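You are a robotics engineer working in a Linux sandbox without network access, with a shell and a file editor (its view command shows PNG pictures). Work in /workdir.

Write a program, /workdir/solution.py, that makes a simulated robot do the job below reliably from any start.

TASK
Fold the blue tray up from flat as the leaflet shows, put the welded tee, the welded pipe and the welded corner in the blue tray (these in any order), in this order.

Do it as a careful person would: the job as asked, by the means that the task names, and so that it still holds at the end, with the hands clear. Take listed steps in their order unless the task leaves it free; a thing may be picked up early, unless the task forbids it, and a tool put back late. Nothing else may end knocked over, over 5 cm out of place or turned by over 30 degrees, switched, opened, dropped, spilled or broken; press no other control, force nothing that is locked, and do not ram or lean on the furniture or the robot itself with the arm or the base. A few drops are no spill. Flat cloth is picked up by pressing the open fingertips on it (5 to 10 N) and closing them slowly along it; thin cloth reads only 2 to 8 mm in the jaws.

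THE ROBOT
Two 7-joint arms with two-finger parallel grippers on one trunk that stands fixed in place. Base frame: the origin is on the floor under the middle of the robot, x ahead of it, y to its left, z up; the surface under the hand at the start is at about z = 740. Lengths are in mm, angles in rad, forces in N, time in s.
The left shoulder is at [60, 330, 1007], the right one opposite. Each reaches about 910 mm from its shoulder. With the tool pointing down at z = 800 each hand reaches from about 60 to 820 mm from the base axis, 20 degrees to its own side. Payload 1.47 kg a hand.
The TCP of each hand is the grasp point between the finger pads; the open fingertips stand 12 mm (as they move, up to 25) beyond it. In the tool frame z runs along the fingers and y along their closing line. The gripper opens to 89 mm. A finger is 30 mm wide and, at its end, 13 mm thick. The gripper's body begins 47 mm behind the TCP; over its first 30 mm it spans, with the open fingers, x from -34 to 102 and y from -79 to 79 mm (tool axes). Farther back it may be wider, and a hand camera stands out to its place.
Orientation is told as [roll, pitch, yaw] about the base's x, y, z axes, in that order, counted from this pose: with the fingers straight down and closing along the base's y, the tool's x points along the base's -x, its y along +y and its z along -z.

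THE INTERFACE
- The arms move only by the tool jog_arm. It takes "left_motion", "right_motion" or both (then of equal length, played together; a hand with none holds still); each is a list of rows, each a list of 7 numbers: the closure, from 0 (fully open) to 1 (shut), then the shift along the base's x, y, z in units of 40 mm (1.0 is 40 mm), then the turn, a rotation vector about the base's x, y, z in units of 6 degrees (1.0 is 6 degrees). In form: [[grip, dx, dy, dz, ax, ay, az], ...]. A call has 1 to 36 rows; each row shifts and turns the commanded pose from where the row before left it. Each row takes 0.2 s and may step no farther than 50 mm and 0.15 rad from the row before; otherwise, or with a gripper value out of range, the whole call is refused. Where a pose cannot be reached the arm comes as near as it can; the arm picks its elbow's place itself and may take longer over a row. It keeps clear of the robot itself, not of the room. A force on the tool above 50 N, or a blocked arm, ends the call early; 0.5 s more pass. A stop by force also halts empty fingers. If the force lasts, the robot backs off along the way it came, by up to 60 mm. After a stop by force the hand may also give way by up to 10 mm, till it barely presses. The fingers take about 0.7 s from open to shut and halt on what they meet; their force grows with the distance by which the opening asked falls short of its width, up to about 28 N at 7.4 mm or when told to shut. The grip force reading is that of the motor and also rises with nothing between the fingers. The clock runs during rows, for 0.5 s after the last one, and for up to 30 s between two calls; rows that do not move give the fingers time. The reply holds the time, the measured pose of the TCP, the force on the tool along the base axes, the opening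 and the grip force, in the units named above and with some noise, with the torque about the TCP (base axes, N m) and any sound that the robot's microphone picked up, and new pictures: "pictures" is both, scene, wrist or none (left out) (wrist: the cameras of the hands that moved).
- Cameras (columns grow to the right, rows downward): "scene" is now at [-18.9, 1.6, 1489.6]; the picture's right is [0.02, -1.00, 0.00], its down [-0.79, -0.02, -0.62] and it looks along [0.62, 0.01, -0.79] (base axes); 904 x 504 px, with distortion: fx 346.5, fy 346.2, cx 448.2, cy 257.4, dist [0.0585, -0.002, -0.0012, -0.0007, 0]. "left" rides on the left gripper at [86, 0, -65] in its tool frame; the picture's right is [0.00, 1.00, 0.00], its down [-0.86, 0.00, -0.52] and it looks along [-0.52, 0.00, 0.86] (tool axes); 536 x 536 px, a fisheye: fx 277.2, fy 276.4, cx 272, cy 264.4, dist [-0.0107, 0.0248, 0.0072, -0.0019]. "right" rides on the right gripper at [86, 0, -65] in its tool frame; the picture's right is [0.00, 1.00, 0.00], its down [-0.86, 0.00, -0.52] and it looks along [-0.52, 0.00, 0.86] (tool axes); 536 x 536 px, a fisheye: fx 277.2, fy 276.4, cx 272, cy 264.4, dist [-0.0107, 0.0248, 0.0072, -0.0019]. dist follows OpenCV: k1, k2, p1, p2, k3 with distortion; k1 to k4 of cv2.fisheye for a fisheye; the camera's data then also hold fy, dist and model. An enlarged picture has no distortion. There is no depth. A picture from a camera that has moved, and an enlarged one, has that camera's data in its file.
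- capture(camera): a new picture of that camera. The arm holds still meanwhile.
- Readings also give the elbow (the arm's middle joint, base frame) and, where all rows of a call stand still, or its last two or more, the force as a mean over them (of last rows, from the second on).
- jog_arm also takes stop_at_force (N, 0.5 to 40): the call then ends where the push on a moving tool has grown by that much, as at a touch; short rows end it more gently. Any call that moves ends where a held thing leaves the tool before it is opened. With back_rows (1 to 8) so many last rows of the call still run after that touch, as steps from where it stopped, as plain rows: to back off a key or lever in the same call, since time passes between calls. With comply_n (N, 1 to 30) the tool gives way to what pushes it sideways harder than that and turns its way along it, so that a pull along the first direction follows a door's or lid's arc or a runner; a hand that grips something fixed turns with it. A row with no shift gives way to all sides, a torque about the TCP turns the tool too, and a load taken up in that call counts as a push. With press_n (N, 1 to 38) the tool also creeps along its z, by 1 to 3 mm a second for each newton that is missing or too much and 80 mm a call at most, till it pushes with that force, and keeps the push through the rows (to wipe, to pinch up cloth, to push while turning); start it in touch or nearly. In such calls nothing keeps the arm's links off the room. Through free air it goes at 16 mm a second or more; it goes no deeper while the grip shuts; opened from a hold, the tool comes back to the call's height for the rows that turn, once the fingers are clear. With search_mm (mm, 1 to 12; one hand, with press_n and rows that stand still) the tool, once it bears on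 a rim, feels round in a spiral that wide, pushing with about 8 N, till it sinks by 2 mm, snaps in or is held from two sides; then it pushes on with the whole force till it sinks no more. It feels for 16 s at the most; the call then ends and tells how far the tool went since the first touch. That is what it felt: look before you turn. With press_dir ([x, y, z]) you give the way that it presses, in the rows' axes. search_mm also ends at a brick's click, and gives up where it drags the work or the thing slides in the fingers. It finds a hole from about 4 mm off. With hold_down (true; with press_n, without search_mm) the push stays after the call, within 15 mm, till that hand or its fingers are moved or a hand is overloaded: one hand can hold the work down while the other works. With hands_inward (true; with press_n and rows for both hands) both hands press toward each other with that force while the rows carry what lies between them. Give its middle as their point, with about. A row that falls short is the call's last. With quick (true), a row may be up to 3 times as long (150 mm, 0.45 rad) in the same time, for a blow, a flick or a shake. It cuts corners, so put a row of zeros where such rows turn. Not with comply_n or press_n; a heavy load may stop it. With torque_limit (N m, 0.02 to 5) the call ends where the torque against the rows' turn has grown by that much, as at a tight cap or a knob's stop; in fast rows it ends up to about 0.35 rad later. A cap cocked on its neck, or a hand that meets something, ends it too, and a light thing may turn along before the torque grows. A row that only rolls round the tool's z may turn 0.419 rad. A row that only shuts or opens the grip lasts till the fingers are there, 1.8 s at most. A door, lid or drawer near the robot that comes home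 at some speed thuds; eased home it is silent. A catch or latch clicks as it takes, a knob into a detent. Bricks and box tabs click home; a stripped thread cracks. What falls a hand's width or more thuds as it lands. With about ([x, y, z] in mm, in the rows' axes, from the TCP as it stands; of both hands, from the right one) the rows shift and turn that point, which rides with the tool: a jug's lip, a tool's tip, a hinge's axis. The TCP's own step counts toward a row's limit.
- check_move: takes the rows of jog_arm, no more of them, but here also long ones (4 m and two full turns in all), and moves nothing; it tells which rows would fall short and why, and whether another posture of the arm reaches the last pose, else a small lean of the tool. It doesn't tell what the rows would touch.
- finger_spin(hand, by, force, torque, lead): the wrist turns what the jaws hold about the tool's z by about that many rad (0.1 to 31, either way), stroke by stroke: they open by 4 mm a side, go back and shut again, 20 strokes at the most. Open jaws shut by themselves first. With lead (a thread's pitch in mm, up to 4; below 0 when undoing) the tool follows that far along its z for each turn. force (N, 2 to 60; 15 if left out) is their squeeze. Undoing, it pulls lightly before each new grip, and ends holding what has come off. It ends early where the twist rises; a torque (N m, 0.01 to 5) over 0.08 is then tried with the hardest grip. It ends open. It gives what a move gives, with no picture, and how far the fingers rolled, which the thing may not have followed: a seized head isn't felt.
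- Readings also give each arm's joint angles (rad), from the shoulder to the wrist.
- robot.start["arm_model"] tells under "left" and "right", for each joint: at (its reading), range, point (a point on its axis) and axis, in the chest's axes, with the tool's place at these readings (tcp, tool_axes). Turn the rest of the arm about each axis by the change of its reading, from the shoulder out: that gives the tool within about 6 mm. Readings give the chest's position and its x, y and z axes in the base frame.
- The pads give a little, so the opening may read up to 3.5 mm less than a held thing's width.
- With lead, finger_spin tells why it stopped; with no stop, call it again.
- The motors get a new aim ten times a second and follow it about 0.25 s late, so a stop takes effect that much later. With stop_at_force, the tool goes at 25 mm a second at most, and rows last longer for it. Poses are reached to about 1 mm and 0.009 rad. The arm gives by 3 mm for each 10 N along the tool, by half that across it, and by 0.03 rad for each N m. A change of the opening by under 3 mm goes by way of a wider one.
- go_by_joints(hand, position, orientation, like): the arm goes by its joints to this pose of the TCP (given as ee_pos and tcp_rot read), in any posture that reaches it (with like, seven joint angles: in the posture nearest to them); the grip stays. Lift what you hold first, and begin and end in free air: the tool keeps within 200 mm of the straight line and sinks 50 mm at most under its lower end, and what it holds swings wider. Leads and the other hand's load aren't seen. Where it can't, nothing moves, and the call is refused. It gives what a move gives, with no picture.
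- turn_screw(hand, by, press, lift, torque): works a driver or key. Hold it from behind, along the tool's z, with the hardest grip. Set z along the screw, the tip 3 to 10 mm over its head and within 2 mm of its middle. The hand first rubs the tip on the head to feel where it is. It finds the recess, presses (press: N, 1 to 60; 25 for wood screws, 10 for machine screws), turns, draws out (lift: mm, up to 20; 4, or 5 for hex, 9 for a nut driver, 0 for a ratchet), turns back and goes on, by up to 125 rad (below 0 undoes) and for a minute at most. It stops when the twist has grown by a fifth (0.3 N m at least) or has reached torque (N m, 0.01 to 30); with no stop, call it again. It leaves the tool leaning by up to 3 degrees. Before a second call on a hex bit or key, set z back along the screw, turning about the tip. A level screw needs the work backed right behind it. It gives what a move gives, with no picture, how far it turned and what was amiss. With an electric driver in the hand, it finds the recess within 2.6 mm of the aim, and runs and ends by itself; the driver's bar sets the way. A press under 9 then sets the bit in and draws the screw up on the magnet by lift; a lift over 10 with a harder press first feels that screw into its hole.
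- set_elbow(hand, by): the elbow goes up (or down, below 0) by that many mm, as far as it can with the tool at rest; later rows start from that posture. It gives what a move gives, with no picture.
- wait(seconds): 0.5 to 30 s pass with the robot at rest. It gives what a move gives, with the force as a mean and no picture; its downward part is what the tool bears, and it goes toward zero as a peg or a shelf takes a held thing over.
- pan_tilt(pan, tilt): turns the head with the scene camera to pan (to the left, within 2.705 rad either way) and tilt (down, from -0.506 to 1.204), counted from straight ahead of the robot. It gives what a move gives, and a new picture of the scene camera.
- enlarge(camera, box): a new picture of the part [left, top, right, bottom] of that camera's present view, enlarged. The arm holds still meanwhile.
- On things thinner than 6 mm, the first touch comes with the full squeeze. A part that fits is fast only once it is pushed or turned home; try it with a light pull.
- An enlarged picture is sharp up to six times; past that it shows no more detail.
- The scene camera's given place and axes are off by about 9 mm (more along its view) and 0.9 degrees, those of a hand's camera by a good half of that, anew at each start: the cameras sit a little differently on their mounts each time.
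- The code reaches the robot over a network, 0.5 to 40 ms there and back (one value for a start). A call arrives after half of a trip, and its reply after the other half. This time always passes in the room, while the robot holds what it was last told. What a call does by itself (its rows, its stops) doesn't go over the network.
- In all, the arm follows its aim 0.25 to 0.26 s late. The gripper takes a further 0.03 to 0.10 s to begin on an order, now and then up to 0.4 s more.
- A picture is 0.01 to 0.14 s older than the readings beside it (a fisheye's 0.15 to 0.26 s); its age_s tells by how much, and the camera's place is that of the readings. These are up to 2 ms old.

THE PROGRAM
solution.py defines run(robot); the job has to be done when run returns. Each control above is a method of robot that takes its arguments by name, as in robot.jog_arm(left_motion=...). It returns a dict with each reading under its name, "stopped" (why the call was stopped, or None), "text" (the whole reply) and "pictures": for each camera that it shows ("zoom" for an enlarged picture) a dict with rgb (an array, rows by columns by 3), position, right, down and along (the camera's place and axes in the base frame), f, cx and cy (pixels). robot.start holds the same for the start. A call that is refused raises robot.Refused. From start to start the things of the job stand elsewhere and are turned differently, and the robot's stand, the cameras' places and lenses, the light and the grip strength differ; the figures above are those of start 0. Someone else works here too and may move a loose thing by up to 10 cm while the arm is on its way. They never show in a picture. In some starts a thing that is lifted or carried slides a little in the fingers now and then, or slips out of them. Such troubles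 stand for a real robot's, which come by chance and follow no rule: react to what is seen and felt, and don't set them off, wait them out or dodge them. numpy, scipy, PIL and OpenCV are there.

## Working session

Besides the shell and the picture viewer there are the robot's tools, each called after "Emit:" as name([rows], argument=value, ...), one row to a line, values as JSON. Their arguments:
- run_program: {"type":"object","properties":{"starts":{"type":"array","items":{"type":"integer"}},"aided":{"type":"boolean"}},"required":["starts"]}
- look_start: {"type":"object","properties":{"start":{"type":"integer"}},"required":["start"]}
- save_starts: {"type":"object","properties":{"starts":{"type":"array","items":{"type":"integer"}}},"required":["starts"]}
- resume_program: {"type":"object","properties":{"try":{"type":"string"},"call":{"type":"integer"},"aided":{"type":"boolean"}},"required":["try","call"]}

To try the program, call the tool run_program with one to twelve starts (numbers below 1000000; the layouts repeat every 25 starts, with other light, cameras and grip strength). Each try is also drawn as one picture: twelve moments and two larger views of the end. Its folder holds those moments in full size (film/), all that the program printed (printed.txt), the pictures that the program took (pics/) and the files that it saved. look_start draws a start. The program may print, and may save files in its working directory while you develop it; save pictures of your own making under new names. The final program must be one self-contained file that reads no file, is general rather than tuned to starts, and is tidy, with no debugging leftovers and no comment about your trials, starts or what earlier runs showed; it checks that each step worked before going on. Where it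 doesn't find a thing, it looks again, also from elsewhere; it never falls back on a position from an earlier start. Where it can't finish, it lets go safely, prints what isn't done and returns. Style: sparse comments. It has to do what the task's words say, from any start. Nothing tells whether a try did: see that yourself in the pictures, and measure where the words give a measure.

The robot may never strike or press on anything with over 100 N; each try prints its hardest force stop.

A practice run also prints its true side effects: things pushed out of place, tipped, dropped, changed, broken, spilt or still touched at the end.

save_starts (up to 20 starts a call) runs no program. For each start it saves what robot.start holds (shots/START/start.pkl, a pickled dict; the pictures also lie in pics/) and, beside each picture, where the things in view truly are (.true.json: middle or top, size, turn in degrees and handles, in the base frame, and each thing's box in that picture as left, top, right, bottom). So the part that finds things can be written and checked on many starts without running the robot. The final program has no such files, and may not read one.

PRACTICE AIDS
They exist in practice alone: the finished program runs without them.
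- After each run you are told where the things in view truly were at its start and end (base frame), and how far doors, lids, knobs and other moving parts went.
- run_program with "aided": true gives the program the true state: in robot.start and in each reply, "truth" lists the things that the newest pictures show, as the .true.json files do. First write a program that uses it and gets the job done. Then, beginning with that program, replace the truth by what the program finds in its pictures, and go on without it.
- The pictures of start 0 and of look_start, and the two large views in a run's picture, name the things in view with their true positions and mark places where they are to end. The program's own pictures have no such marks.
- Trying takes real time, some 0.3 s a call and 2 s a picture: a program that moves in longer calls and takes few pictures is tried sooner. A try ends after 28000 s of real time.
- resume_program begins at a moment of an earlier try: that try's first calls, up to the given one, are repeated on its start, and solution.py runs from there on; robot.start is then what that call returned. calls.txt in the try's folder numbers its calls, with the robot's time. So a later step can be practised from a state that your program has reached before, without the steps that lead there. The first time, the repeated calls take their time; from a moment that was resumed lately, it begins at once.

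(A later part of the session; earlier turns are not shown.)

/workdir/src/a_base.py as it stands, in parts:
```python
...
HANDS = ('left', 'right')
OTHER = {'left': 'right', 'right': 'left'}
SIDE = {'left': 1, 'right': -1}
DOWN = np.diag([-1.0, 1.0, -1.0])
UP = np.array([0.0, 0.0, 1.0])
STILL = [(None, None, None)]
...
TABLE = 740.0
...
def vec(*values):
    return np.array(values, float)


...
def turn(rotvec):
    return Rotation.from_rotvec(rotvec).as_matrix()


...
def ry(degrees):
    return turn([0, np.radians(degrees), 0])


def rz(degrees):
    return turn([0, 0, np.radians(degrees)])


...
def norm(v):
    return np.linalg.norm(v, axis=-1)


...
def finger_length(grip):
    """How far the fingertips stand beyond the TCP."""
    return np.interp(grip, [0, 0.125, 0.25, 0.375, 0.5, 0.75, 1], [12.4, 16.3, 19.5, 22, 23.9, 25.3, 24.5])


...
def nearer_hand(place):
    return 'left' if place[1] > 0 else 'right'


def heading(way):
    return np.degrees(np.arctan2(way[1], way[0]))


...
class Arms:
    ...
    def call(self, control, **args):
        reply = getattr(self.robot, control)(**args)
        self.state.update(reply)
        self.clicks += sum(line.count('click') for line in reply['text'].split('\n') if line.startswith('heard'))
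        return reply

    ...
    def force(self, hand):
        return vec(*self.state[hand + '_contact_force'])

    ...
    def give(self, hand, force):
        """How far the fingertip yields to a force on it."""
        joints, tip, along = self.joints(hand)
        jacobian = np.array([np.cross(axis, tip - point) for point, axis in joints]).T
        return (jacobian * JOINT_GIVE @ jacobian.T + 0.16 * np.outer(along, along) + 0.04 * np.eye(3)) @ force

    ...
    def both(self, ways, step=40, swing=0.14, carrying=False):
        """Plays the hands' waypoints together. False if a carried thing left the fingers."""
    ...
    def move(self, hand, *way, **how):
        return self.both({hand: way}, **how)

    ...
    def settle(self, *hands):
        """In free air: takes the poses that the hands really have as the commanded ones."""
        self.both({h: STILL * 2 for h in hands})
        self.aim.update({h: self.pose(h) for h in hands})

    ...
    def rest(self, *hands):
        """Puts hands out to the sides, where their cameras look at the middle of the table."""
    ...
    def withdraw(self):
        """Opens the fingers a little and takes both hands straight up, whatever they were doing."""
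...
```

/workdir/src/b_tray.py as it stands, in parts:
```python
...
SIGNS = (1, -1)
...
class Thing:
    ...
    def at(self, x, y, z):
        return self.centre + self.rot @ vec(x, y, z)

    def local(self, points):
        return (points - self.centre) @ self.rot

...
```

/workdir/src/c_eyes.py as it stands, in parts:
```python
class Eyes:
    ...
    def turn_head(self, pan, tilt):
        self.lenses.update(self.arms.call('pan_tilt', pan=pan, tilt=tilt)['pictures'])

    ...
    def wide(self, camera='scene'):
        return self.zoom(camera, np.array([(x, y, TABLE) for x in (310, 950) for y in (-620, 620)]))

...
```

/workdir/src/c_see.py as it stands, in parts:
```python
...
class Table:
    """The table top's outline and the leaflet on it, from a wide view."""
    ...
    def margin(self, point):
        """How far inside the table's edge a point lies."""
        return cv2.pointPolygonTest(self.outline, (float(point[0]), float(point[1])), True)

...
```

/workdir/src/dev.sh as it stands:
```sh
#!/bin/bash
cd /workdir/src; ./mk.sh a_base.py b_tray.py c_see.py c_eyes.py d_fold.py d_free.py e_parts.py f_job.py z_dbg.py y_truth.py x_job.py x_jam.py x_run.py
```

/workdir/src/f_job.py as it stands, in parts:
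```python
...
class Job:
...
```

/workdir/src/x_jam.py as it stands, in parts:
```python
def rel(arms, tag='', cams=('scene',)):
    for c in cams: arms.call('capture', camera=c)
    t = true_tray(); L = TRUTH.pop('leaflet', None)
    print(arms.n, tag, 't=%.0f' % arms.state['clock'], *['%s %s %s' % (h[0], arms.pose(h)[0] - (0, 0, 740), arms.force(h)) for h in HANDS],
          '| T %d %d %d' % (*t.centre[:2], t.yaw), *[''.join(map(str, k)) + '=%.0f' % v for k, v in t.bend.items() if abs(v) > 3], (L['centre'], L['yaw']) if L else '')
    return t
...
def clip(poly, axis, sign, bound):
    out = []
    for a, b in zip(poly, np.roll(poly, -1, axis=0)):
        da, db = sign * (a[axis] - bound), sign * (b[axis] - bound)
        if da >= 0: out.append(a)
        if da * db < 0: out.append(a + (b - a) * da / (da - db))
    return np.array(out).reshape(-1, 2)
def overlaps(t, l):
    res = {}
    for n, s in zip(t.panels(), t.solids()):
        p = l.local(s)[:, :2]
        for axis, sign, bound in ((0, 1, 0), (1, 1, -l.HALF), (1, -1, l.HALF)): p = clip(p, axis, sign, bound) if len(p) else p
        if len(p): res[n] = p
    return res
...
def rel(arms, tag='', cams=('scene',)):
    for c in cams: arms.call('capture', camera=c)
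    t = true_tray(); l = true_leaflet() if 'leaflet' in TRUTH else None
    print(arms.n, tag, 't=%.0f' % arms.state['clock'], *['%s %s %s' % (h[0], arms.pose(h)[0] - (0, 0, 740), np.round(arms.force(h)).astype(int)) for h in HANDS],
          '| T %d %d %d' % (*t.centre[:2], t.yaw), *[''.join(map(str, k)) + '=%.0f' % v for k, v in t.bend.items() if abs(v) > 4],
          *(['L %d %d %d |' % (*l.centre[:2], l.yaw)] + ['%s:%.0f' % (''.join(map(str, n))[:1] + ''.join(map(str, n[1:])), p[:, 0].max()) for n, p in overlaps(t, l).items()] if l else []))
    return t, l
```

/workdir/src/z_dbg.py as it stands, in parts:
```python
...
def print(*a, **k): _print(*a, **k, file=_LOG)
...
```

```bash
cd /workdir/src; cat c_see.py c_eyes.py
```

```text
CAMERAS = ('scene', *HANDS)


def camera_axes(picture):
    return np.array([picture[key] for key in ('right', 'down', 'along')])


class View:
    """An undistorted picture of the place round a point, corrected by its camera's error: a turn and a shift."""

    def __init__(self, camera, picture, error, point, grain):
        self.camera, self.picture, self.grain = camera, picture, grain
        self.correct(error)
        self.pixel = (point - self.place) @ self.axes[2] / picture['f']
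        self.shrink = self.pixel / grain
        rgb = cv2.GaussianBlur(picture['rgb'].astype(np.float32), (0, 0), 0.8)
        self.light = rgb.sum(axis=2) + 30
        self.tint = rgb[..., 2] - rgb[..., 0]
        self.blue = self.tint / self.light
        hue = self.tint / (self.light - 20)
        grey = (hue - min(np.percentile(hue, 15), -0.12) - 0.058) / 0.04
        self.bright = self.light / np.percentile(self.light[hue <= np.percentile(hue, 30)], 70)
        self.classes = {'blue': (self.blue - 0.1) / 0.05,
                        'wood': np.minimum(-grey, (self.bright - 0.66) / 0.1),
                        'paper': np.minimum(grey, (self.bright - 0.8) / 0.1),
                        'steel': np.minimum(np.minimum(grey, (0.15 - hue) / 0.03), (0.95 - self.bright) / 0.1)}
        self.areas = {name: cv2.resize(np.clip(self.classes[name], -1, 1), None, None, self.shrink, self.shrink,
                                       cv2.INTER_AREA) for name in ('blue', 'steel')}

    def correct(self, error):
        self.axes = turn(np.radians(error[:3])) @ camera_axes(self.picture)
        self.place = self.picture['position'] + error[3:] @ self.axes

    def project(self, points):
        local = (points - self.place) @ self.axes.T
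        centre = self.picture['cx'], self.picture['cy']
        return local[..., :2] / np.maximum(local[..., 2:], 1) * self.picture['f'] + centre

    def ground(self, pixel, height):
        """The point that a pixel shows, at that height over the table."""
        ray = vec(*(vec(*pixel) - (self.picture['cx'], self.picture['cy'])), self.picture['f']) @ self.axes
        return self.place + ray * (TABLE + height - self.place[2]) / ray[2]

    def silhouette(self, solids):
        mask = np.zeros(self.areas['blue'].shape, np.uint8)
        for solid in solids:
            corners = np.int32(np.clip((self.project(solid) + 0.5) * self.shrink - 0.5, -3000, 3000) * 16)
            cv2.fillConvexPoly(mask, cv2.convexHull(corners), 1, shift=4)
        return mask

    @staticmethod
    def read(image, pixels):
        """The image at these pixels, NaN outside it."""
        values = map_coordinates(image, [pixels[..., 1].ravel(), pixels[..., 0].ravel()], order=1, cval=np.nan)
        return values.reshape(pixels.shape[:-1])


def rim_points(view, frames, names):
    """The rims of the faces that the panels turn to a camera: points, and the ways that their sides run and face."""
    points, runs, outs = [], [], []
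    for name in names:
        (origin, axes), samples = frames[name], RIMS[name[0]]
        face = np.sign((view.place - origin) @ axes[2]) * CARD / 2
        points.append(origin + samples[:, :2] @ axes[:2] + face * axes[2])
        runs.append(samples[:, 2:] @ axes[:2])
        outs.append(samples[:, 2:] @ [-axes[1], axes[0]])
    return np.vstack(points), np.vstack(runs), np.vstack(outs)


def visible_rims(view, frames, names):
    """The rim points' pixels, their outward normals in the picture, and which of them no other panel hides."""
    points, runs, outs = rim_points(view, frames, names)
    pixels = view.project(points)
    normals = (view.project(points + runs) - pixels)[:, ::-1] * (1, -1)
    normals /= norm(normals)[:, None] + 1e-9
    across = np.sum(normals * (view.project(points + outs) - pixels), axis=1) * view.pixel
    seen = np.abs(across) > 0.15
    for name, (origin, axes) in frames.items():
        eye, local = axes @ (view.place - origin), (points - origin) @ axes.T
        share = local[:, 2] / (local[:, 2] - eye[2] + 1e-9)
        hit = local[:, :2] + share[:, None] * (eye[:2] - local[:, :2])
        outline = np.array(OUTLINES[name[0]])
        seen &= ~((share > 0) & (share < 1) & np.all((hit > outline.min(0)) & (hit < outline.max(0)), axis=1))
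    return pixels, normals * np.sign(across)[:, None], seen


def match_edges(tray, view, reach):
    """For the visible rim points, where the blue ends within so many mm: indices, pixels and normals."""
    frames = tray.panels()
    pixels, normals, seen = visible_rims(view, frames, frames)
    span = int(reach / view.pixel) + 2
    steps = np.arange(-span, span + 1.0)
    probes = pixels[:, None] + steps[:, None] * normals[:, None]
    blue, tint = np.clip(view.read(view.blue, probes), -0.05, 0.3), view.read(view.tint, probes)
    drop, slope = np.nan_to_num(blue[:, :-2] - blue[:, 2:]), np.nan_to_num(tint[:, :-2] - tint[:, 2:])
    best = np.argmax((drop * np.abs(slope))[:, 1:-1] * (1 - 0.5 * np.abs(steps[2:-2]) / span), axis=1) + 1
    before, peak, after = (slope[np.arange(len(drop)), best + i] for i in (-1, 0, 1))
    offset = steps[best + 1] + np.clip(0.5 * (before - after) / np.minimum(before - 2 * peak + after, -1e-6), -1, 1)
    found = np.flatnonzero(seen & (drop.max(axis=1) > 0.05) & (peak > 0))
    return found, (pixels + offset[:, None] * normals)[found], normals[found]


def fit_tray(tray, views, errors=None, reaches=(6, 3, 1.5)):
    """Draws the model's rims onto the pictures' edges. Given the mounts' errors, it corrects those too."""
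    cameras = list(errors or ())

    def apply(values):
        for view in views if errors else ():
            view.correct(values[3 + len(CREASES):].reshape(-1, 6)[cameras.index(view.camera)])
        return tray.shifted(values[:3]).bent(dict(zip(CREASES, values[3:])))

    def misfit(values):
        frames = apply(values).panels()
        gaps = [np.sum((view.project(rim_points(view, frames, frames)[0][found]) - pixels) * normals, axis=1) * view.pixel
                for view, (found, pixels, normals) in zip(views, matches)]
        return np.r_[np.arcsinh(np.hstack(gaps) / (0.25 * reach)), (values - prior) / spread]

    prior = np.r_[0, 0, 0, [tray.bend[c] for c in CREASES], np.zeros(6 * len(cameras))]
    bends = [0.01 if c in tray.hidden() else 3 if c[0] == 'strip' else 8 for c in CREASES]
    spread = np.r_[50, 50, 20, bends, [0.6, 0.6, 0.6, 4, 4, 4] * len(cameras)]
    values = np.r_[prior[:3 + len(CREASES)], np.ravel([errors[c] for c in cameras])]
    for reach in reaches:
        matches = [match_edges(apply(values), view, reach) for view in views]
        values = least_squares(misfit, values, x_scale=spread, max_nfev=5).x
    for camera, error in zip(cameras, values[3 + len(CREASES):].reshape(-1, 6)):
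        errors[camera] = error
    return apply(values)


def likeness(thing, views):
    """The area of the thing's own colour that its model covers, less the other area that it covers."""
    solids = thing.solids()
    return sum(cv2.sumElems(v.areas[thing.colour] * v.silhouette(solids))[0] * v.grain ** 2 for v in views)


def coverage(thing, views):
    """The share of the model's picture that has the thing's colour."""
    return np.mean(np.hstack([v.areas[thing.colour][v.silhouette(thing.solids()) > 0] > 0 for v in views] + [False]))


def climb(thing, views, sizes):
    """Shifts and turns a model, by steps of these sizes, till it fits best."""
    best, steps = likeness(thing, views), np.diag([1, 1, 57 / thing.radius])
    for size in sizes:
        before = None
        while best != before:
            before = best
            for step in size * np.vstack([steps, -steps]):
                other = thing.shifted(step)
                score = likeness(other, views)
                if score > best:
                    thing, best = other, score
    return thing


def edge_evidence(tray, views, ear):
    """How many of an ear's free rim points lie on an edge of any kind, less a share of those that don't."""
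    frames, evidence = tray.panels(), 0
    for view in views:
        pixels, normals, seen = visible_rims(view, frames, [ear])
        seen &= RIMS['ear'][:, 1] > 8
        probes = pixels[seen, None] + np.linspace(-3, 3, 5)[:, None] / view.pixel * normals[seen, None]
        layers = np.clip(view.read(view.blue, probes) / 0.2, 0, 1), np.log(view.read(view.light, probes))
        evidence += np.nansum(np.minimum(np.abs(np.diff(layers)).sum(axis=(0, 2)) / 0.6, 1) - 0.4)
    return evidence


def best_bend(tray, options, score, margin):
    """The tray bent in the way that scores best; a change has to show clearly."""
    return max([tray] + [tray.bent(bend) for bend in options], key=lambda t: score(t) + margin * (t is tray))


def read_tray(tray, views):
    """Tries the panels at all their angles, one after the other, and then fits the whole."""
    def flap(end, outer, rest):
        strip = max(0, 0.5 * (rest - 25))
        return {('outer', end): outer, ('strip', end): strip, ('inner', end): rest - strip}

    for sign in SIGNS * 2:
        tray = climb(tray, views, (16, 8, 4, 2))
        tray = best_bend(tray, [{('wall', sign): a} for a in range(0, 112, 3)], lambda t: likeness(t, views), 300)
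        flaps = [flap(sign, a, b) for a in range(0, 91, 6) for b in range(0, min(2 * a + 70, 181), 10)]
        tray = best_bend(tray, flaps, lambda t: likeness(t, views), 300)
    tray = fit_tray(tray.bent(dict.fromkeys(tray.hidden(), 90)), views, reaches=(6, 3))
    for ear in [c for c in CREASES if c[0] == 'ear' and tray.bend['wall', c[1]] > 45 and c not in tray.hidden()]:
        tray = best_bend(tray, [{ear: a} for a in range(0, 126, 3)], lambda t: edge_evidence(t, views, ear), 6)
    return fit_tray(tray, views, reaches=(3, 1.5))


def read_part(names, point, views):
    """Which of the parts lies near a point, and how."""
    def merit(part):
        return likeness(part, views) * (1 if part.usual else 0.93)

    tries = []
    for name in names:
        for roll in PRISMS[name][2]:
            start = climb(Part(name, roll, *point[:2], 0), views, (8,))
            turned = [climb(start.shifted((0, 0, yaw)), views, (4,)) for yaw in range(0, 360, 45)]
            tries += [climb(part, views, (2, 1)) for part in sorted(turned, key=merit)[-2:]]
    return climb(max(tries, key=merit), views, (1, 0.5))


def read_contents(tray, view, expected):
    """The parts that a view from above shows in the tray, trying first those that were put there."""
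    area = view.areas['steel']
    area[view.silhouette([np.array([tray.at(s * 62, e * 99, z) for s in SIGNS for e in SIGNS for z in (0, 30)])]) == 0] = -1
    found, expected = [], list(expected)
    while names := [name for name in PRISMS if all(name != part.name for part in found)]:
        if expected:
            part = climb(expected.pop(), [view], (8, 4, 2, 1))
            if coverage(part, [view]) < 0.33:
                continue
        else:
            row, column = np.unravel_index(np.argmax(cv2.blur(area, (25, 25))), area.shape)
            part = read_part(names, view.ground(vec(column, row) / view.shrink, 20), [view])
            if coverage(part, [view]) < 0.4:
                break
        found.append(part)
        area[view.silhouette(part.solids()) > 0] = -0.3
    return found


def patches(mask, share):
    """Those patches of a mask that have at least a share of the largest one's area."""
    _, labels, stats, _ = cv2.connectedComponentsWithStats(cv2.morphologyEx(np.uint8(mask), cv2.MORPH_OPEN, np.ones((5, 5))))
    areas = np.r_[0, stats[1:, cv2.CC_STAT_AREA]]
    return (areas >= max(1, share * areas.max()))[labels]


class Table:
    """The table top's outline and the leaflet on it, from a wide view."""

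    def __init__(self, view):
        grid = np.stack(np.meshgrid(np.arange(240, 1000, 2.0), np.arange(-700, 700, 2.0), TABLE), axis=-1)[:, :, 0]
        pixels = view.project(grid)
        self.outline = cv2.convexHull(np.float32(grid[patches(view.read(view.classes['wood'], pixels) > 0, 0.2)][:, :2]))
        on_top = cv2.fillConvexPoly(np.zeros(grid.shape[:2], np.uint8), np.int32((self.outline - grid[0, 0, :2]) / 2), 1)
        paper = grid[patches((view.read(view.classes['paper'], pixels) > 0) & (on_top > 0), 1)]
        self.leaflet = None
        if len(paper) > 2000:
            def foot(yaw):
                local = paper @ rz(yaw)
                return local[local[:, 0] < np.percentile(local[:, 0], 0.1) + 8]

            yaw = max(np.arange(-45, 45, 0.5), key=lambda a: len(foot(a)))
            local = foot(yaw)
            self.leaflet = Leaflet(*(rz(yaw) @ vec(local[:, 0].min(), (local[:, 1].min() + local[:, 1].max()) / 2, 0))[:2], yaw)

    def margin(self, point):
        """How far inside the table's edge a point lies."""
        return cv2.pointPolygonTest(self.outline, (float(point[0]), float(point[1])), True)

    def front(self, y):
        return next(x for x in range(240, 1000) if self.margin((x, y)) > 0)

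    def blobs(self, view, known):
        """The places on the table where a view shows steel that no known thing accounts for, the largest first."""
        size = np.ones([int(7 / view.grain) | 1] * 2)
        hidden = cv2.dilate(view.silhouette([solid for thing in known for solid in thing.solids()]), size)
        mask = cv2.morphologyEx(np.uint8((view.areas['steel'] > 0) & (hidden == 0)), cv2.MORPH_OPEN, size)
        _, _, stats, middles = cv2.connectedComponentsWithStats(mask)
        areas = stats[:, cv2.CC_STAT_AREA] * view.grain ** 2
        places = [view.ground(middles[i] / view.shrink, 18) for i in np.argsort(-areas) if i and 100 < areas[i] < 12000]
        return [place for place in places if self.margin(place) > 5]


class Eyes:
    """Takes the pictures and keeps what is known of the cameras' errors."""

    def __init__(self, arms):
        self.arms = arms
        self.errors = {camera: np.zeros(6) for camera in CAMERAS}
        self.lenses = dict(arms.state['pictures'])
        self.mounts = {}
        for hand in HANDS:
            (place, rot), lens = arms.pose(hand), self.lenses[hand]
            self.mounts[hand] = (lens['position'] - place) @ rot, camera_axes(lens) @ rot

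    def turn_head(self, pan, tilt):
        self.lenses.update(self.arms.call('pan_tilt', pan=pan, tilt=tilt)['pictures'])

    def zoom(self, camera, points, grain=2.0):
        """An enlarged view of the part of a camera's picture that holds these points."""
        lens = self.lenses[camera]
        place, axes = lens['position'], camera_axes(lens)
        if camera in HANDS:
            (origin, rot), (offset, axes) = self.arms.pose(camera), self.mounts[camera]
            place, axes = origin + rot @ offset, axes @ rot.T
        local = (points - place) @ axes.T
        off_axis = norm(local[:, :2]) + 1e-6
        angle = np.minimum(np.arctan2(off_axis, local[:, 2]), 1.4)
        radius = lens['f'] * (angle if camera in HANDS else np.tan(angle))
        pixels = local[:, :2] * (radius / off_axis)[:, None] + (lens['cx'], lens['cy'])
        size = vec(*lens['rgb'].shape[1::-1])
        box = *np.clip(pixels.min(axis=0), 0, size - 40), *np.clip(pixels.max(axis=0), 40, size)
        picture = self.arms.call('enlarge', camera=camera, box=[int(v) for v in box])['pictures']['zoom']
        return View(camera, picture, self.errors[camera], points.mean(axis=0), grain)

    def around(self, camera, points, margin, grain=2.0):
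        shifts = margin * np.vstack([np.eye(3), -np.eye(3)])
        return self.zoom(camera, np.vstack([np.vstack(points) + shift for shift in shifts]), grain)

    def wide(self, camera='scene'):
        return self.zoom(camera, np.array([(x, y, TABLE) for x in (310, 950) for y in (-620, 620)]))

    def search(self, tray):
        """Looks for the tray all over the table."""
        views = [self.wide()]
        tries = (tray.moved(x, y, yaw) for x in range(400, 800, 40) for y in range(-360, 361, 40) for yaw in range(-90, 90, 15))
        return climb(max(tries, key=lambda t: likeness(t, views)), views, (16, 8, 4, 2))

    def measure(self, tray):
        """With both hands at rest: where the tray is and how it is bent, starting from what is expected."""
        for _ in range(4):
            views = [self.around(camera, tray.solids(), 35) for camera in CAMERAS]
            start, tray = tray, read_tray(tray, views)
            if coverage(tray, views) < 0.75:
                tray = self.search(start)
            elif norm(tray.centre - start.centre) < 25:
                return tray
        raise GiveUp('the tray is not to be seen')

    def calibrate(self, tray):
        """Looks at the flat blank from many sides and corrects the cameras so that their pictures agree."""
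        views = [self.around(camera, tray.solids(), 25) for camera in CAMERAS]
        for hand in HANDS:
            side = SIDE[hand]
            middle = vec(min(tray.centre[0], 520), side * max(side * tray.centre[1], -40), TABLE + 210)
            for yaw in (10 * side, 110 * side):
                self.arms.move(hand, (middle - rz(yaw) @ vec(80, 0, 0) + (0, 60 * side, 0), rz(yaw) @ DOWN, 0), *STILL * 2)
                views.append(self.around(hand, tray.solids(), 25))
            self.arms.rest(hand)
        return fit_tray(tray, views, self.errors, (25, 16, 10, 6, 3, 1.5, 1.5))

    def find_parts(self, table, known, names):
        """With both hands at rest: those of the named parts that lie on the table."""
        parts, names, checked = [], list(names), []
        for camera in CAMERAS:
            wide = self.wide(camera) if names else None
            while names and (places := [place for place in table.blobs(wide, known + parts)
                                        if all(norm(place - other) > 10 for other in checked)]):
                checked.append(place := places[0])
                views = [self.around(c, [place], 70, 0.8) for c in ('scene', nearer_hand(place))]
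                part = read_part(names, place, views)
                if coverage(part, views) > 0.6 and all(norm(part.centre - p.centre) > 25 for p in parts):
                    parts.append(part)
                    names.remove(part.name)
        return parts
```

```bash
cd /workdir/runs; for r in 054_start7 055_start7; do echo "== $r"; grep -n "101.5, *[-0-9C]\|slot" $r/solution.py | cut -c1-260; done; tail -32 055_start7/solution.py | cut -c1-220;  cut -c1-170 055_start7/log.txt | head -30
```

```text
== 054_start7
528:    for tag, x, y, z, half in (('slot', 35, 103, 170, 45), ('tab', 35, 238, 170, 45), ('ear', 90, 140, 230, 90), ('flap', 40, 190, 250, 100)):
== 055_start7
528:    for tag, x, y, z, half in (('slot', -35, 103, 170, 45), ('tab', -35, 238, 170, 45), ('ear', -90, 140, 230, 90), ('flap', -40, 190, 250, 100)):
    p={h:list(s.aim[h]) for h in HANDS}; m={h:s.rows(h,w,step,swing)[0] for h,w in ways.items()}; worst=1e9
    for i in range(max(len(v) for v in m.values())):
        for h,v in m.items():
            if i<len(v): p[h]=[p[h][0]+40*np.array(v[i][1:4]),turn(np.radians(6*np.array(v[i][4:])))@p[h][1]]
        if np.linalg.norm(p['left'][0]-p['right'][0])<330: worst=min(worst,_gap(p['left'],p['right']))
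    if worst<12: print('   !! hand gap %.0f at'%worst,getattr(s,'n',0))
    if worst<3: raise RuntimeError('hands would meet')
    return _both(s,ways,step,swing,**kw)
Arms.both=_both2
_ARM={'left': {'at': [0.68644, -0.26372, -0.24016, 1.9998, -0.06301, 1.39853, -2.67629], 'range': [[-3.05433, 3.05433], [-2.02458, 2.05949], [-3.05433, 3.05433], [-0.05236, 3.15905], [-3.05433, 3.05433], [-1.65806, 3.106


def true_tray(T=None):
    T = T or TRUTH
    b = T['blue tray']; t = Tray(*b['centre'][:2], wrap(b['yaw'] - 90, 180))
    for n, v in T.items():
        if 'now' not in v or not n.startswith(('left', 'right', 'front', 'back')): continue
        e = 1 if n.startswith('left') else -1; s = 1 if 'back' in n else -1
        if abs(wrap(b['yaw'] + 90 - t.yaw)) > 90: e, s = -e, -s
        k = ('ear', s, e) if 'ear' in n else ('outer', e) if 'outer' in n else ('inner', e) if 'inner' in n else ('strip', e) if 'top' in n else ('wall', s)
        t.bend[k] = v['now']
    return t
def show(t):
    b = t.bend
    return '%.1f %.1f %.1f W %.0f %.0f E+ %.0f %.0f E- %.0f %.0f F+ %.0f %.0f %.0f F- %.0f %.0f %.0f' % (*t.centre[:2], t.yaw, b['wall', 1], b['wall', -1], b['ear', 1, 1], b['ear', -1, 1], b['ear', 1, -1], b['ear', -1, -
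def run(robot):
    a = Arms(robot); t = true_tray(); h = 'left'
    a.unwind('right', vec(400, -450, 1000), DOWN)
    R = t.rot @ rz(90) @ ry(31.2) @ DOWN
    for tag, x, y, z, half in (('slot', -35, 103, 170, 45), ('tab', -35, 238, 170, 45), ('ear', -90, 140, 230, 90), ('flap', -40, 190, 250, 100)):
        a.move(h, (t.at(x, y, z+3) - R@vec(86, 0, -65), R, 0), *STILL*3)
        record(tag, a, a.call('enlarge', camera=h, box=[272-half, 264-half, 272+half, 264+half])['pictures'])cut: 055_start7/log.txt: No such file or directory
```

```bash
cd /workdir/src; sed -n 1,110p d_fold.py; cat f_job.py
```

```text
class Pair:
    """Both hands, shut, facing each other across the blank. The left one stands toward the yaw."""

    def __init__(self, arms, centre, yaw, mirrored):
        self.arms, self.mirrored = arms, mirrored
        self.floor = dict.fromkeys(HANDS, 0.0)
        self.bias = {h: np.zeros(2) for h in HANDS}
        self.put(centre, yaw)

    def put(self, centre, yaw):
        self.centre = centre
        self.out = {h: rz(yaw) @ vec(SIDE[h], 0, 0) for h in HANDS}
        self.axes = {'left': rz(yaw) @ DOWN, 'right': rz(yaw - 180 * self.mirrored) @ DOWN}

    def corner(self, hand):
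        return vec(-15 * np.sign(self.axes[hand][:, 0] @ self.out[hand]), 0, 24.5)

    def pose(self, hand, x, z, push=0, lift=0, lean=1, roll=0):
        """The fingertips' inner edge x out from the centre and z up, bearing the forces push and lift."""
        out = self.out[hand]
        rot = turn(-out * np.radians(roll)) @ turn(np.cross(UP, out) * np.radians(lean)) @ self.axes[hand]
        place = self.centre + out * x + UP * (z + self.floor[hand]) - rot @ self.corner(hand)
        return place - self.arms.give(hand, out * push + UP * lift), rot, 1

    def move(self, *way, **how):
        self.arms.both({h: [self.pose(h, *w) for w in way] for h in HANDS}, **how)

    def where(self, hand):
        place, rot = self.arms.pose(hand)
        offset = place + rot @ self.corner(hand) - self.centre
        return offset @ self.out[hand], offset[2] - self.floor[hand]

    def squeeze(self):
        return np.mean([self.arms.force(h) @ self.out[h] for h in HANDS])

    def land(self, x):
        """Sets the fingertips on the table; one beyond its edge stays a little below it."""
        for hand in HANDS:
            self.arms.move(hand, self.pose(hand, x, 130))
        self.move((x, 25))
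        self.arms.settle(*HANDS)
        self.move((x, 8), step=20)
        depth = dict.fromkeys(HANDS, -0.5)
        for _ in range(3):
            self.arms.both({h: [self.pose(h, x, depth[h], lift=3)] * 4 for h in HANDS}, step=5)
            free = [h for h in HANDS if self.arms.force(h)[2] < 2]
            if not free:
                break
            for hand in free:
                depth[hand] -= 2
        for hand in HANDS:
            self.floor[hand] += 0 if hand in free else self.where(hand)[1]

    def track(self, x, z, push, lift=0):
        """Moves both hands, then corrects their aims toward the squeeze and the height that were asked."""
        self.arms.both({h: [self.pose(h, x + self.bias[h][0], z + self.bias[h][1], push, lift)] * 3 for h in HANDS},
                       step=4)
        off_middle = (self.where('left')[0] - self.where('right')[0]) / 2
        for hand in HANDS:
            self.bias[hand][0] += np.clip(0.42 * (self.squeeze() - push) - 0.7 * off_middle * SIDE[hand], -3, 3)
            if z > 0:
                self.bias[hand][1] += np.clip(0.7 * (z - self.where(hand)[1]), -2, 2)


def carry(arms, tray, stations):
    """Slides the flat blank through (x, y, yaw) stations, squeezed between two opposite edges."""
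    across = abs(tray.yaw) > 35
    edge, push = (WALL_EDGE, 15) if across else (FLAP_EDGE, 9)
    first = (tray.yaw + (0 if across else 90)) % 180
    offset = vec(0, 40 * across, 0)
    pair = Pair(arms, tray.centre + rz(first) @ offset, first, True)
    pair.land(edge + 14)
    pair.move((edge + 2, 0, 0, 1.5), step=4)
    for _ in range(3):
        pair.track(edge, 0, push, 2)
    for x, y, yaw in stations:
        if pair.squeeze() < push / 4:
            break
        now = first + yaw - tray.yaw
        pair.put(vec(x, y, TABLE) + rz(now) @ offset, now)
        arms.both({h: [pair.pose(h, edge + pair.bias[h][0], 0, push, 2)] for h in HANDS}, step=6, swing=0.04)
        pair.track(edge, 0, push, 2)
    pair.move((edge + 10, 2), step=5)
    pair.move((edge + 10, 130))


def prise(pair, hinge, first_push, stages):
    """Squeezes two opposite edges and lifts them by friction till their creases yield."""
    edge = hinge + WALL
    pair.land(edge + 12)
    pair.move((edge + 2, 0, 0, 1.5), step=4)
    pair.track(edge, 0, first_push, 1.5)
    pair.track(edge, 7, first_push)
    for angle, push, lift in stages:
        pair.track(hinge + WALL * cos(angle), WALL * sin(angle) - angle / 15, push, lift)
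    x, z = hinge + WALL * cos(angle), WALL * sin(angle)
    pair.move((x - 1, z - 4), (edge + 8, z - 6), (edge + 14, z), step=6)
    pair.move((edge + 14, 130))


def prise_walls(arms, tray, attempt):
    more = 4 * attempt
    prise(Pair(arms, tray.centre, tray.yaw, False), HALF_WIDTH, 12,
          ((7, 25 + more, 0), (14, 25 + more, 1), (22, 23 + more, 4), (31, 18 + more, 5)))


def prise_flaps(arms, tray, attempt):
    more = 2 * attempt


# Half sizes of the rectangles round the blank that have to be free of parts while it is slid and while it is folded.
SLIDING_ROOM = ((170, 205), (105, 320), (210, 110))
FOLDING_ROOM = ((175, 205), (100, 370), (210, 110))


class Job:
    def __init__(self, robot):
        self.arms = Arms(robot)
        self.eyes = Eyes(self.arms)
        self.tray = self.table = None
        self.parts, self.inside = [], []
        self.locked = set()

    def look(self):
        self.arms.rest(*HANDS)
        self.tray = self.eyes.measure(self.tray)

    def survey(self):
        """Finds the table, the leaflet and the parts that are not in the tray."""
        self.look()
        self.table = Table(self.eyes.wide())
        missing = [name for name in PRISMS if all(name != part.name for part in self.inside)]
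        self.parts = self.eyes.find_parts(self.table, self.things(), missing)

    def things(self, *parts):
        return [self.tray, *parts] + ([self.table.leaflet] if self.table.leaflet else [])

    def attempt(self, step, *args):
        """Runs a step. If it goes wrong, the fingers let go and the hands rise."""
        try:
            step(*args)
            return True
        except Trouble as trouble:
            print(f'{step.__name__}: {trouble}')
            self.arms.withdraw()
            return False

    def stations(self):
        """The poses through which the blank slides to where both hands can work on it."""
        front = self.table.front(40)
        x = front + 170 if front < 345 else min(front + 110, max(500, front + 85))
        goal, now = vec(max(x, 470), 40, 0), vec(*self.tray.centre[:2], self.tray.yaw)
        count = int(max(abs(now[2]) / 12, norm(goal[:2] - now[:2]) / 40)) + 1
        return np.linspace(now, goal, count + 1)

    def in_the_way(self, place, stations, margin=0):
        rooms = [(station, SLIDING_ROOM) for station in stations] + [(stations[-1], FOLDING_ROOM)]
        return any(np.all(np.abs(Thing(*station).local(place)[:2]) < vec(*half) + margin)
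                   for station, halves in rooms for half in halves)

    def parking_place(self, hand, part, stations):
        """The nearest free place out of the blank's way, else one from where the other hand can take the part on."""
        others = cloud(self.things(*[p for p in self.parts if p.name != part.name]))
        places = [place for place in (vec(x, y, TABLE) for x in range(360, 720, 20) for y in range(-610, 611, 20))
                  if self.table.margin(place) > 55 and 330 < norm(place - shoulder(hand)) < 630
                  and norm((others - place)[:, :2]).min() > 65]
        places = ([place for place in places if not self.in_the_way(place, stations, 15)]
                  or [place for place in places if place[1] * SIDE[hand] < -25])
        if not places:
            raise Trouble(f'no room to put the {part.name} aside')
        place = min(places, key=lambda place: norm(place - part.centre))
        swing = heading(place - shoulder(hand)) - heading(part.centre - shoulder(hand))
        return part.moved(*place[:2], part.yaw + swing)

    def shift_part(self, part, stations=None):
        """Puts a part in the tray, or aside if the blank has stations to pass or the part is too far off for that."""
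        hand, others = nearer_hand(part.centre), [p for p in self.parts if p is not part]
        hover(self.arms, hand, part.centre, 130, self.things(*self.parts))
        views = [self.eyes.around(hand, [part.centre], 75, 0.8)]
        part = max(climb(part, views, (4, 2, 1, 0.5)), read_part([part.name], part.centre, views),
                   key=lambda p: likeness(p, views))
        if coverage(part, views) < 0.7:
            raise Trouble(f'the {part.name} is not where it was')
        grasp = plan_grasp(self.arms, hand, part, self.things(*others))
        aside = stations is not None or grasp.lean
        if aside:
            goal = self.parking_place(hand, part, self.stations()[-1:] if stations is None else stations)
        else:
            goal = goal_in_tray(hand, grasp, self.tray, self.inside)
        pick(self.arms, hand, grasp)
        bring(self.arms, hand, grasp, goal, 0 if aside else CARD)
        if not aside:
            self.inside.append(goal)

    def place_blank(self):
        for _ in range(12):
            self.survey()
            stations = self.stations()
            blocking = [part for part in self.parts if self.in_the_way(part.centre, stations)]
            if blocking:
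                self.attempt(self.shift_part, min(blocking, key=lambda part: part.centre[0]), stations)
            elif np.any(np.abs(stations[-1] - stations[0]) > (8, 20, 4)):
                self.attempt(carry, self.arms, self.tray, stations[1:])
                self.tray = self.tray.moved(*stations[-1])
            else:
                return
        raise GiveUp('the blank could not be slid to a place to fold it')

    def close_end(self, hand):
        arms, tray, end, other = self.arms, self.tray, SIDE[hand], OTHER[hand]
        (hold_end if -end in self.locked else brace_ears)(arms, tray, other)
        clicks = arms.clicks
        pinched = (pinch_end if tray.bend['outer', end] > 80 else roll_end)(arms, tray, hand)
        let_go(arms, other)
        if pinched:
            press_home(arms, tray, hand)
        if arms.clicks > clicks:
            self.locked.add(end)
        leave_end(arms, hand)

    def next_fold(self, tried):
        """The step that the tray needs next, with its arguments, and the bends that it should leave."""
        bend, given = self.tray.bend, (self.arms, self.tray)
        self.locked = {end for end in self.locked if bend['outer', end] > 80}
        ends = [((self.close_end, hand), {(name, end): 90 for name in ('outer', 'strip', 'inner')}, end)
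                for hand, end in SIDE.items() if end not in self.locked]
        for step, expected, end in ends:
            if bend['outer', end] > 25:
                return step, expected
        if not self.locked:
            if min(bend['wall', s] for s in SIGNS) < 6:
                return (prise_walls, *given, tried[prise_walls]), {('wall', s): 11 for s in SIGNS}
            for hand, side in SIDE.items():
                if bend['wall', side] < 65:
                    return (raise_wall, *given, hand), {('wall', side): 82}
        for hand, end in SIDE.items():
            sides = [s for s in (-1, 1) if bend['ear', s, end] < (84 if tried[fold_ears] < 6 else 70)]
            if sides:
                return (fold_ears, *given, hand, sides), {('ear', s, end): 90 for s in sides}
        if not self.locked:
            if min(self.tray.flap(e) for e in SIGNS) < 7:
                return (prise_flaps, *given, tried[prise_flaps]), {('inner', e): 13 for e in SIGNS}
            if min(bend['wall', s] for s in SIGNS) < 79.5 and tried[tuck_walls] < 2:
                return (tuck_walls, *given, 'left', SIGNS), {('wall', s): 82 for s in SIGNS}
        return ends[0][:2] if ends else (None, None)

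    def fold(self):
        tried = Counter()
        while True:
            step, expected = self.next_fold(tried)
            if not step:
                return
            tried[step[0]] += 1
            if tried[step[0]] > 8:
                raise GiveUp(f'{step[0].__name__} failed again and again')
            if self.attempt(*step):
                self.tray = self.tray.bent(expected)
            self.look()

    def check_inside(self):
        """Looks down into the tray and notes which parts lie there."""
        hover(self.arms, 'left', self.tray.at(40, 0, 0), 190, self.things())
        view = self.eyes.around('left', self.tray.solids(), 10, 0.8)
        self.inside = read_contents(self.tray, view, self.inside)

    def fill(self):
        for _ in range(12):
            self.survey()
            if self.parts:
                if self.attempt(self.shift_part, min(self.parts, key=lambda part: part.centre[0])):
                    continue
            self.attempt(self.check_inside)
            if len(self.inside) == len(PRISMS):
                return
        raise GiveUp('not all parts were found and moved')

    def work(self):
        self.arms.rest(*HANDS)
        self.eyes.turn_head(0, 0.9)
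        self.tray = self.eyes.calibrate(self.eyes.search(Tray(0, 0, 0)))
        self.place_blank()
        self.tray = self.eyes.calibrate(self.tray)
        self.fold()
        self.fill()


def run(robot):
    job = Job(robot)
    try:
        job.work()
    except (GiveUp, Trouble, robot.Refused) as reason:
        job.arms.withdraw()
        left = ['folding the tray'] * (len(job.locked) < 2)
        left += [f'the {name}' for name in PRISMS if all(name != part.name for part in job.inside)]
        print(f'Not done: {", ".join(left)} ({reason}).')
    job.arms.rest(*HANDS)
```

```bash
cd /workdir/src; cat z_dbg.py | cut -c1-200 | head -40; sed -n '/^def press_down/,/^def fold_ears/p' d_fold.py; cat e_parts.py | sed -n '1,45p'
```

```text
import pickle as _pk, time as _time
np.set_printoptions(precision=1, suppress=True, linewidth=200)
TRUTH = {}
_LOG = open('log.txt', 'w', buffering=1); _print = print
def print(*a, **k): _print(*a, **k, file=_LOG)
RECORD = []
_init = Arms.__init__
def _init2(self, robot):
    _init(self, robot)
    if 'arm_model' not in self.state: self.state['arm_model'] = _ARM
    _note(robot.start)
Arms.__init__ = _init2
def _note(r):
    for t in r.get('truth', []) or []: TRUTH[t['name'].replace('blue tray ', '')] = t
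_call = Arms.call
def _call2(self, control, **a):
    r = _call(self, control, **a); _note(r); self.n = getattr(self, 'n', 0) + 1
    if r.get('stopped') and 'as much as was asked' not in r['stopped']: print('   STOP', self.n, r['stopped'][:160])
    if 'left_ee_pos' in r:
        for l in r['text'].split('\n'):
            if l and not l.startswith(('left_', 'right_', 'clock', 'chest', 'head', 'left joints', 'right joints', 'stopped in', 'stops so far')): print('  >', self.n, l[:200])
    return r
Arms.call = _call2
def record(tag, arms, pics):
    pics = {k: {**v, 'rgb': cv2.imencode('.png', v['rgb'])[1]} for k, v in pics.items()}
    _pk.dump(dict(tag=tag, n=arms.n, pics=pics, truth=dict(TRUTH), state={k: v for k, v in arms.state.items() if k not in ('pictures', 'truth')}), open('rec.pkl', 'ab'))
_BOXES=[((-29,29),(-50,50),(-100,-47)),((-38,38),(-50,50),(-215,-100)),((-8,8),(-81,81),(-100,-36)),((68,104),(-16,16),(-104,-60)),((25,70),(-6,6),(-130,-90)),((-67,-30),(-22,22),(-145,-95)),((-15,15)
_B=np.array(_BOXES,float)
_P=np.vstack([np.array(np.meshgrid(*[np.linspace(a,b,max(2,int((b-a)/12)+1)) for a,b in bx])).reshape(3,-1).T for bx in _BOXES])
def _gap(a,b):
    X=((_P@a[1].T+a[0])-b[0])@b[1]
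    d=np.maximum(np.maximum(_B[None,:,:,0]-X[:,None],X[:,None]-_B[None,:,:,1]),0)
    return np.linalg.norm(d,axis=2).min()
_both=Arms.both
def _both2(s,ways,step=40,swing=.14,**kw):
    p={h:list(s.aim[h]) for h in HANDS}; m={h:s.rows(h,w,step,swing)[0] for h,w in ways.items()}; worst=1e9
    for i in range(max(len(v) for v in m.values())):
        for h,v in m.items():
def press_down(arms, hand, waypoint, force):
    """Comes down onto a waypoint and leans on it."""
    place, rot, grip = waypoint
    arms.move(hand, (place + UP * 130, rot, grip), (place + UP * 12, None, None))
    arms.settle(hand)
    arms.move(hand, (place, rot, grip), (place - arms.give(hand, UP * force), None, None), *STILL * 3, step=4)
    if arms.force(hand)[2] < force / 4:
        raise Trouble('nothing under the fingers')


def lift_off(arms, hand):
    arms.move(hand, (arms.pose(hand)[0] + UP * 3, None, None), step=4)
    arms.move(hand, (arms.aim[hand][0] + UP * 130, None, None))


def fold_ears(arms, tray, hand, sides):


class Grasp:
    """A way to hold a part: the point between the fingertips, the hand's yaw, and its lean about the closing line."""

    def __init__(self, part, point, yaw, lean, width):
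        self.part, self.yaw, self.lean, self.width = part, yaw, lean, width
        self.point = point + UP * 15 * abs(sin(lean))

    def pose(self, gap, lift=0, part=None):
        """The waypoint with the fingers a gap wider than the part, which may lie elsewhere."""
        part = part or self.part
        rot = rz(self.yaw + part.yaw - self.part.yaw) @ ry(self.lean) @ DOWN
        place = tip_at(part.at(*self.part.local(self.point)) + UP * lift, rot, closure(self.width))[0]
        return place, rot, 1 if gap is None else closure(self.width + gap)


def cloud(things):
    return np.vstack([thing.points() for thing in things])


def hover(arms, hand, place, height, things):
    """Brings a hand's camera over a place, or as near to that as it safely can."""
    way = (place - shoulder(hand)) * (1, 1, 0)
    rot = rz(heading(way) + 20 * SIDE[hand]) @ DOWN
    poses = [(shoulder(hand) + way / norm(way) * reach + UP * height, rot, 0)
             for reach in np.arange(min(norm(way), 620), 0, -20)]
    pose = next(pose for pose in poses if clearance(pose, cloud(things)) > 15)
    arms.move(hand, (pose[0] + UP * 50, rot, 0), pose, *STILL * 2)


def plan_grasp(arms, hand, part, things):
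    """The most upright grasp that the arm reaches and that leaves room round the hand."""
    points, options = cloud(things), []
    for point, line, width in part.grasps():
        yaw = wrist_yaw(hand, point, line)
        outward = cos(yaw - heading(point - shoulder(hand)))
        for lean in (0, 15, 30, 40):
            grasp = Grasp(part, point, yaw, -lean * np.sign(outward), width)
            room = min(clearance(grasp.pose(24, lift), points) for lift in (0, 25, 50, 90))
            options.append((lean + 0.15 * width - 5 * abs(outward) + 6 * max(0, 12 - room), grasp))
    for _, grasp in sorted(options, key=lambda option: option[0]):
        if arms.reaches(hand, grasp.pose(24, 90), grasp.pose(24)):
            return grasp
    raise Trouble(f'the {part.name} is out of reach')
```

```bash
cd /workdir/src; cp d_free.py ../dev/d_free_pin.py; cat > d_free.py <<'EOF'


SLOTS = [(35.5 * s, 101.5 * e, 0) for s in SIGNS for e in SIGNS]


def steer(arms, changes, gain=0.7):
    """Corrects each hand's aim by a shift and by a change of the force on it."""
    steps = {hand: gain * (shift - arms.give(hand, force)) for hand, (shift, force) in changes.items()}
    arms.both({h: [(arms.aim[h][0] + step * min(1, 10 / norm(step)), None, None), *STILL * 2] for h, step in steps.items()}, step=4)


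class Hook:
    """A shut hand that leans so that one corner of its fingertips can sink into a slot of the floor."""

    def __init__(self, arms, hand, way):
        self.arms, self.hand = arms, hand
        lean = heading(way) - 20 * SIDE[hand]
        self.rot = turn(rz(lean) @ vec(0, np.radians(LEAN), 0)) @ rz(lean + 180 + 45 * SIDE[hand]) @ DOWN
        self.corner = min((vec(15 * s, 13 * e, 24.5) for s in SIGNS for e in SIGNS), key=lambda c: (self.rot @ c)[2])

    def pose(self, point):
        return point - self.rot @ self.corner, self.rot, 1

    def where(self):
        place, rot = self.arms.pose(self.hand)
        return place + rot @ self.corner


class Fence:
    """An open hand that bears against the leaflet's foot with both fingertips."""

    def __init__(self, arms, hand, leaflet):
        self.arms, self.hand = arms, hand
        self.rot, self.corner = leaflet.rot @ ry(-33) @ rz(180) @ DOWN, vec(15, 0, finger_length(0))

    def pose(self, point):
        return point - self.rot @ self.corner, self.rot, 0

    where = Hook.where
EOF
cat > x_run.py <<'EOF'
LEAN = 22
def MAIN(robot):
    job = Job(robot); arms = job.arms
    arms.rest(*HANDS); job.eyes.turn_head(0, 0.9)
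    table = Table(job.eyes.wide()); l = table.leaflet; t, lt = rel(arms); l = lt or l
    ov = overlaps(t, l); yj = np.vstack(list(ov.values()))[:, 1].mean()
    def merit(s):
        x, y, _ = l.local(t.at(*s)); return min(-x, 230) - 0.4 * abs(y - yj) - 2 * max(0, abs(y) - 150)
    slot = max(SLOTS, key=merit); S = t.at(*slot); back, side = l.rot[:, 0], l.rot[:, 1]
    yf = np.clip(l.local(S)[1] + np.clip(yj - l.local(S)[1], -35, 35), -155, 155); J = l.at(0, yf, 0)
    fh = nearer_hand(J); hh = OTHER[fh]
    print('slot', slot, l.local(S), 'yj', yj, 'yf', yf, 'fence', fh, 'margin', table.margin(S))
    fence, hook = Fence(arms, fh, l), Hook(arms, hh, -back)
    arms.move(fh, (vec(560, 300 * SIDE[fh], 950), rz(100 * SIDE[fh]) @ DOWN, 0), fence.pose(l.at(-30, yf, 170)), fence.pose(l.at(-30, yf, 26)))
    arms.settle(fh)
    out = t.rot[:, 1] * np.sign(slot[1])
    arms.move(hh, hook.pose(S + UP * 130), hook.pose(S + UP * 15)); arms.settle(hh)
    t, lt = rel(arms, 'hover'); l = lt or l
    arms.move(fh, fence.pose(l.at(12, yf, 26)), step=10)
    t, lt = rel(arms, 'fence'); S = t.at(*slot)
    start = S - out * 10
    arms.move(hh, hook.pose(start + UP * 8), hook.pose(start + UP * 2), step=5)
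    for i in range(12):
        goal = start + out * 2.5 * max(0, i - 2)
        steer(arms, {hh: ((goal - hook.where()) * (1, 1, 0), UP * (8 - arms.force(hh)[2]))})
        t, _ = rel(arms, 'slide'); print('      hook in blank', t.local(hook.where()) - slot)
        if hook.where()[2] < TABLE + 1 and i > 3 or -arms.force(hh) @ out > 9: break
    keep = fence.where()
    for i in range(22):
        F = min(34, 8 + 6 * i)
        fh_f, hh_f = arms.force(fh), arms.force(hh)
        shift = keep - fence.where()
        lateral = hh_f @ side
        steer(arms, {fh: (shift, -back * (F + fh_f @ back)), hh: (back * (shift @ back), back * (F + 3 - hh_f @ back) + UP * (13 - hh_f[2]) - side * np.clip(lateral - np.clip(lateral, -4, 4), -5, 5))})
        if i > 7: arms.call('wait', seconds=10)
        t, _ = rel(arms, F); print('      hook in blank', t.local(hook.where()) - slot)
        if norm((t.local(hook.where()) - slot)[:2]) > 30: break
    arms.withdraw(); arms.rest(*HANDS); rel(arms, 'end')
EOF
./dev.sh
```

```text
(no output)
```

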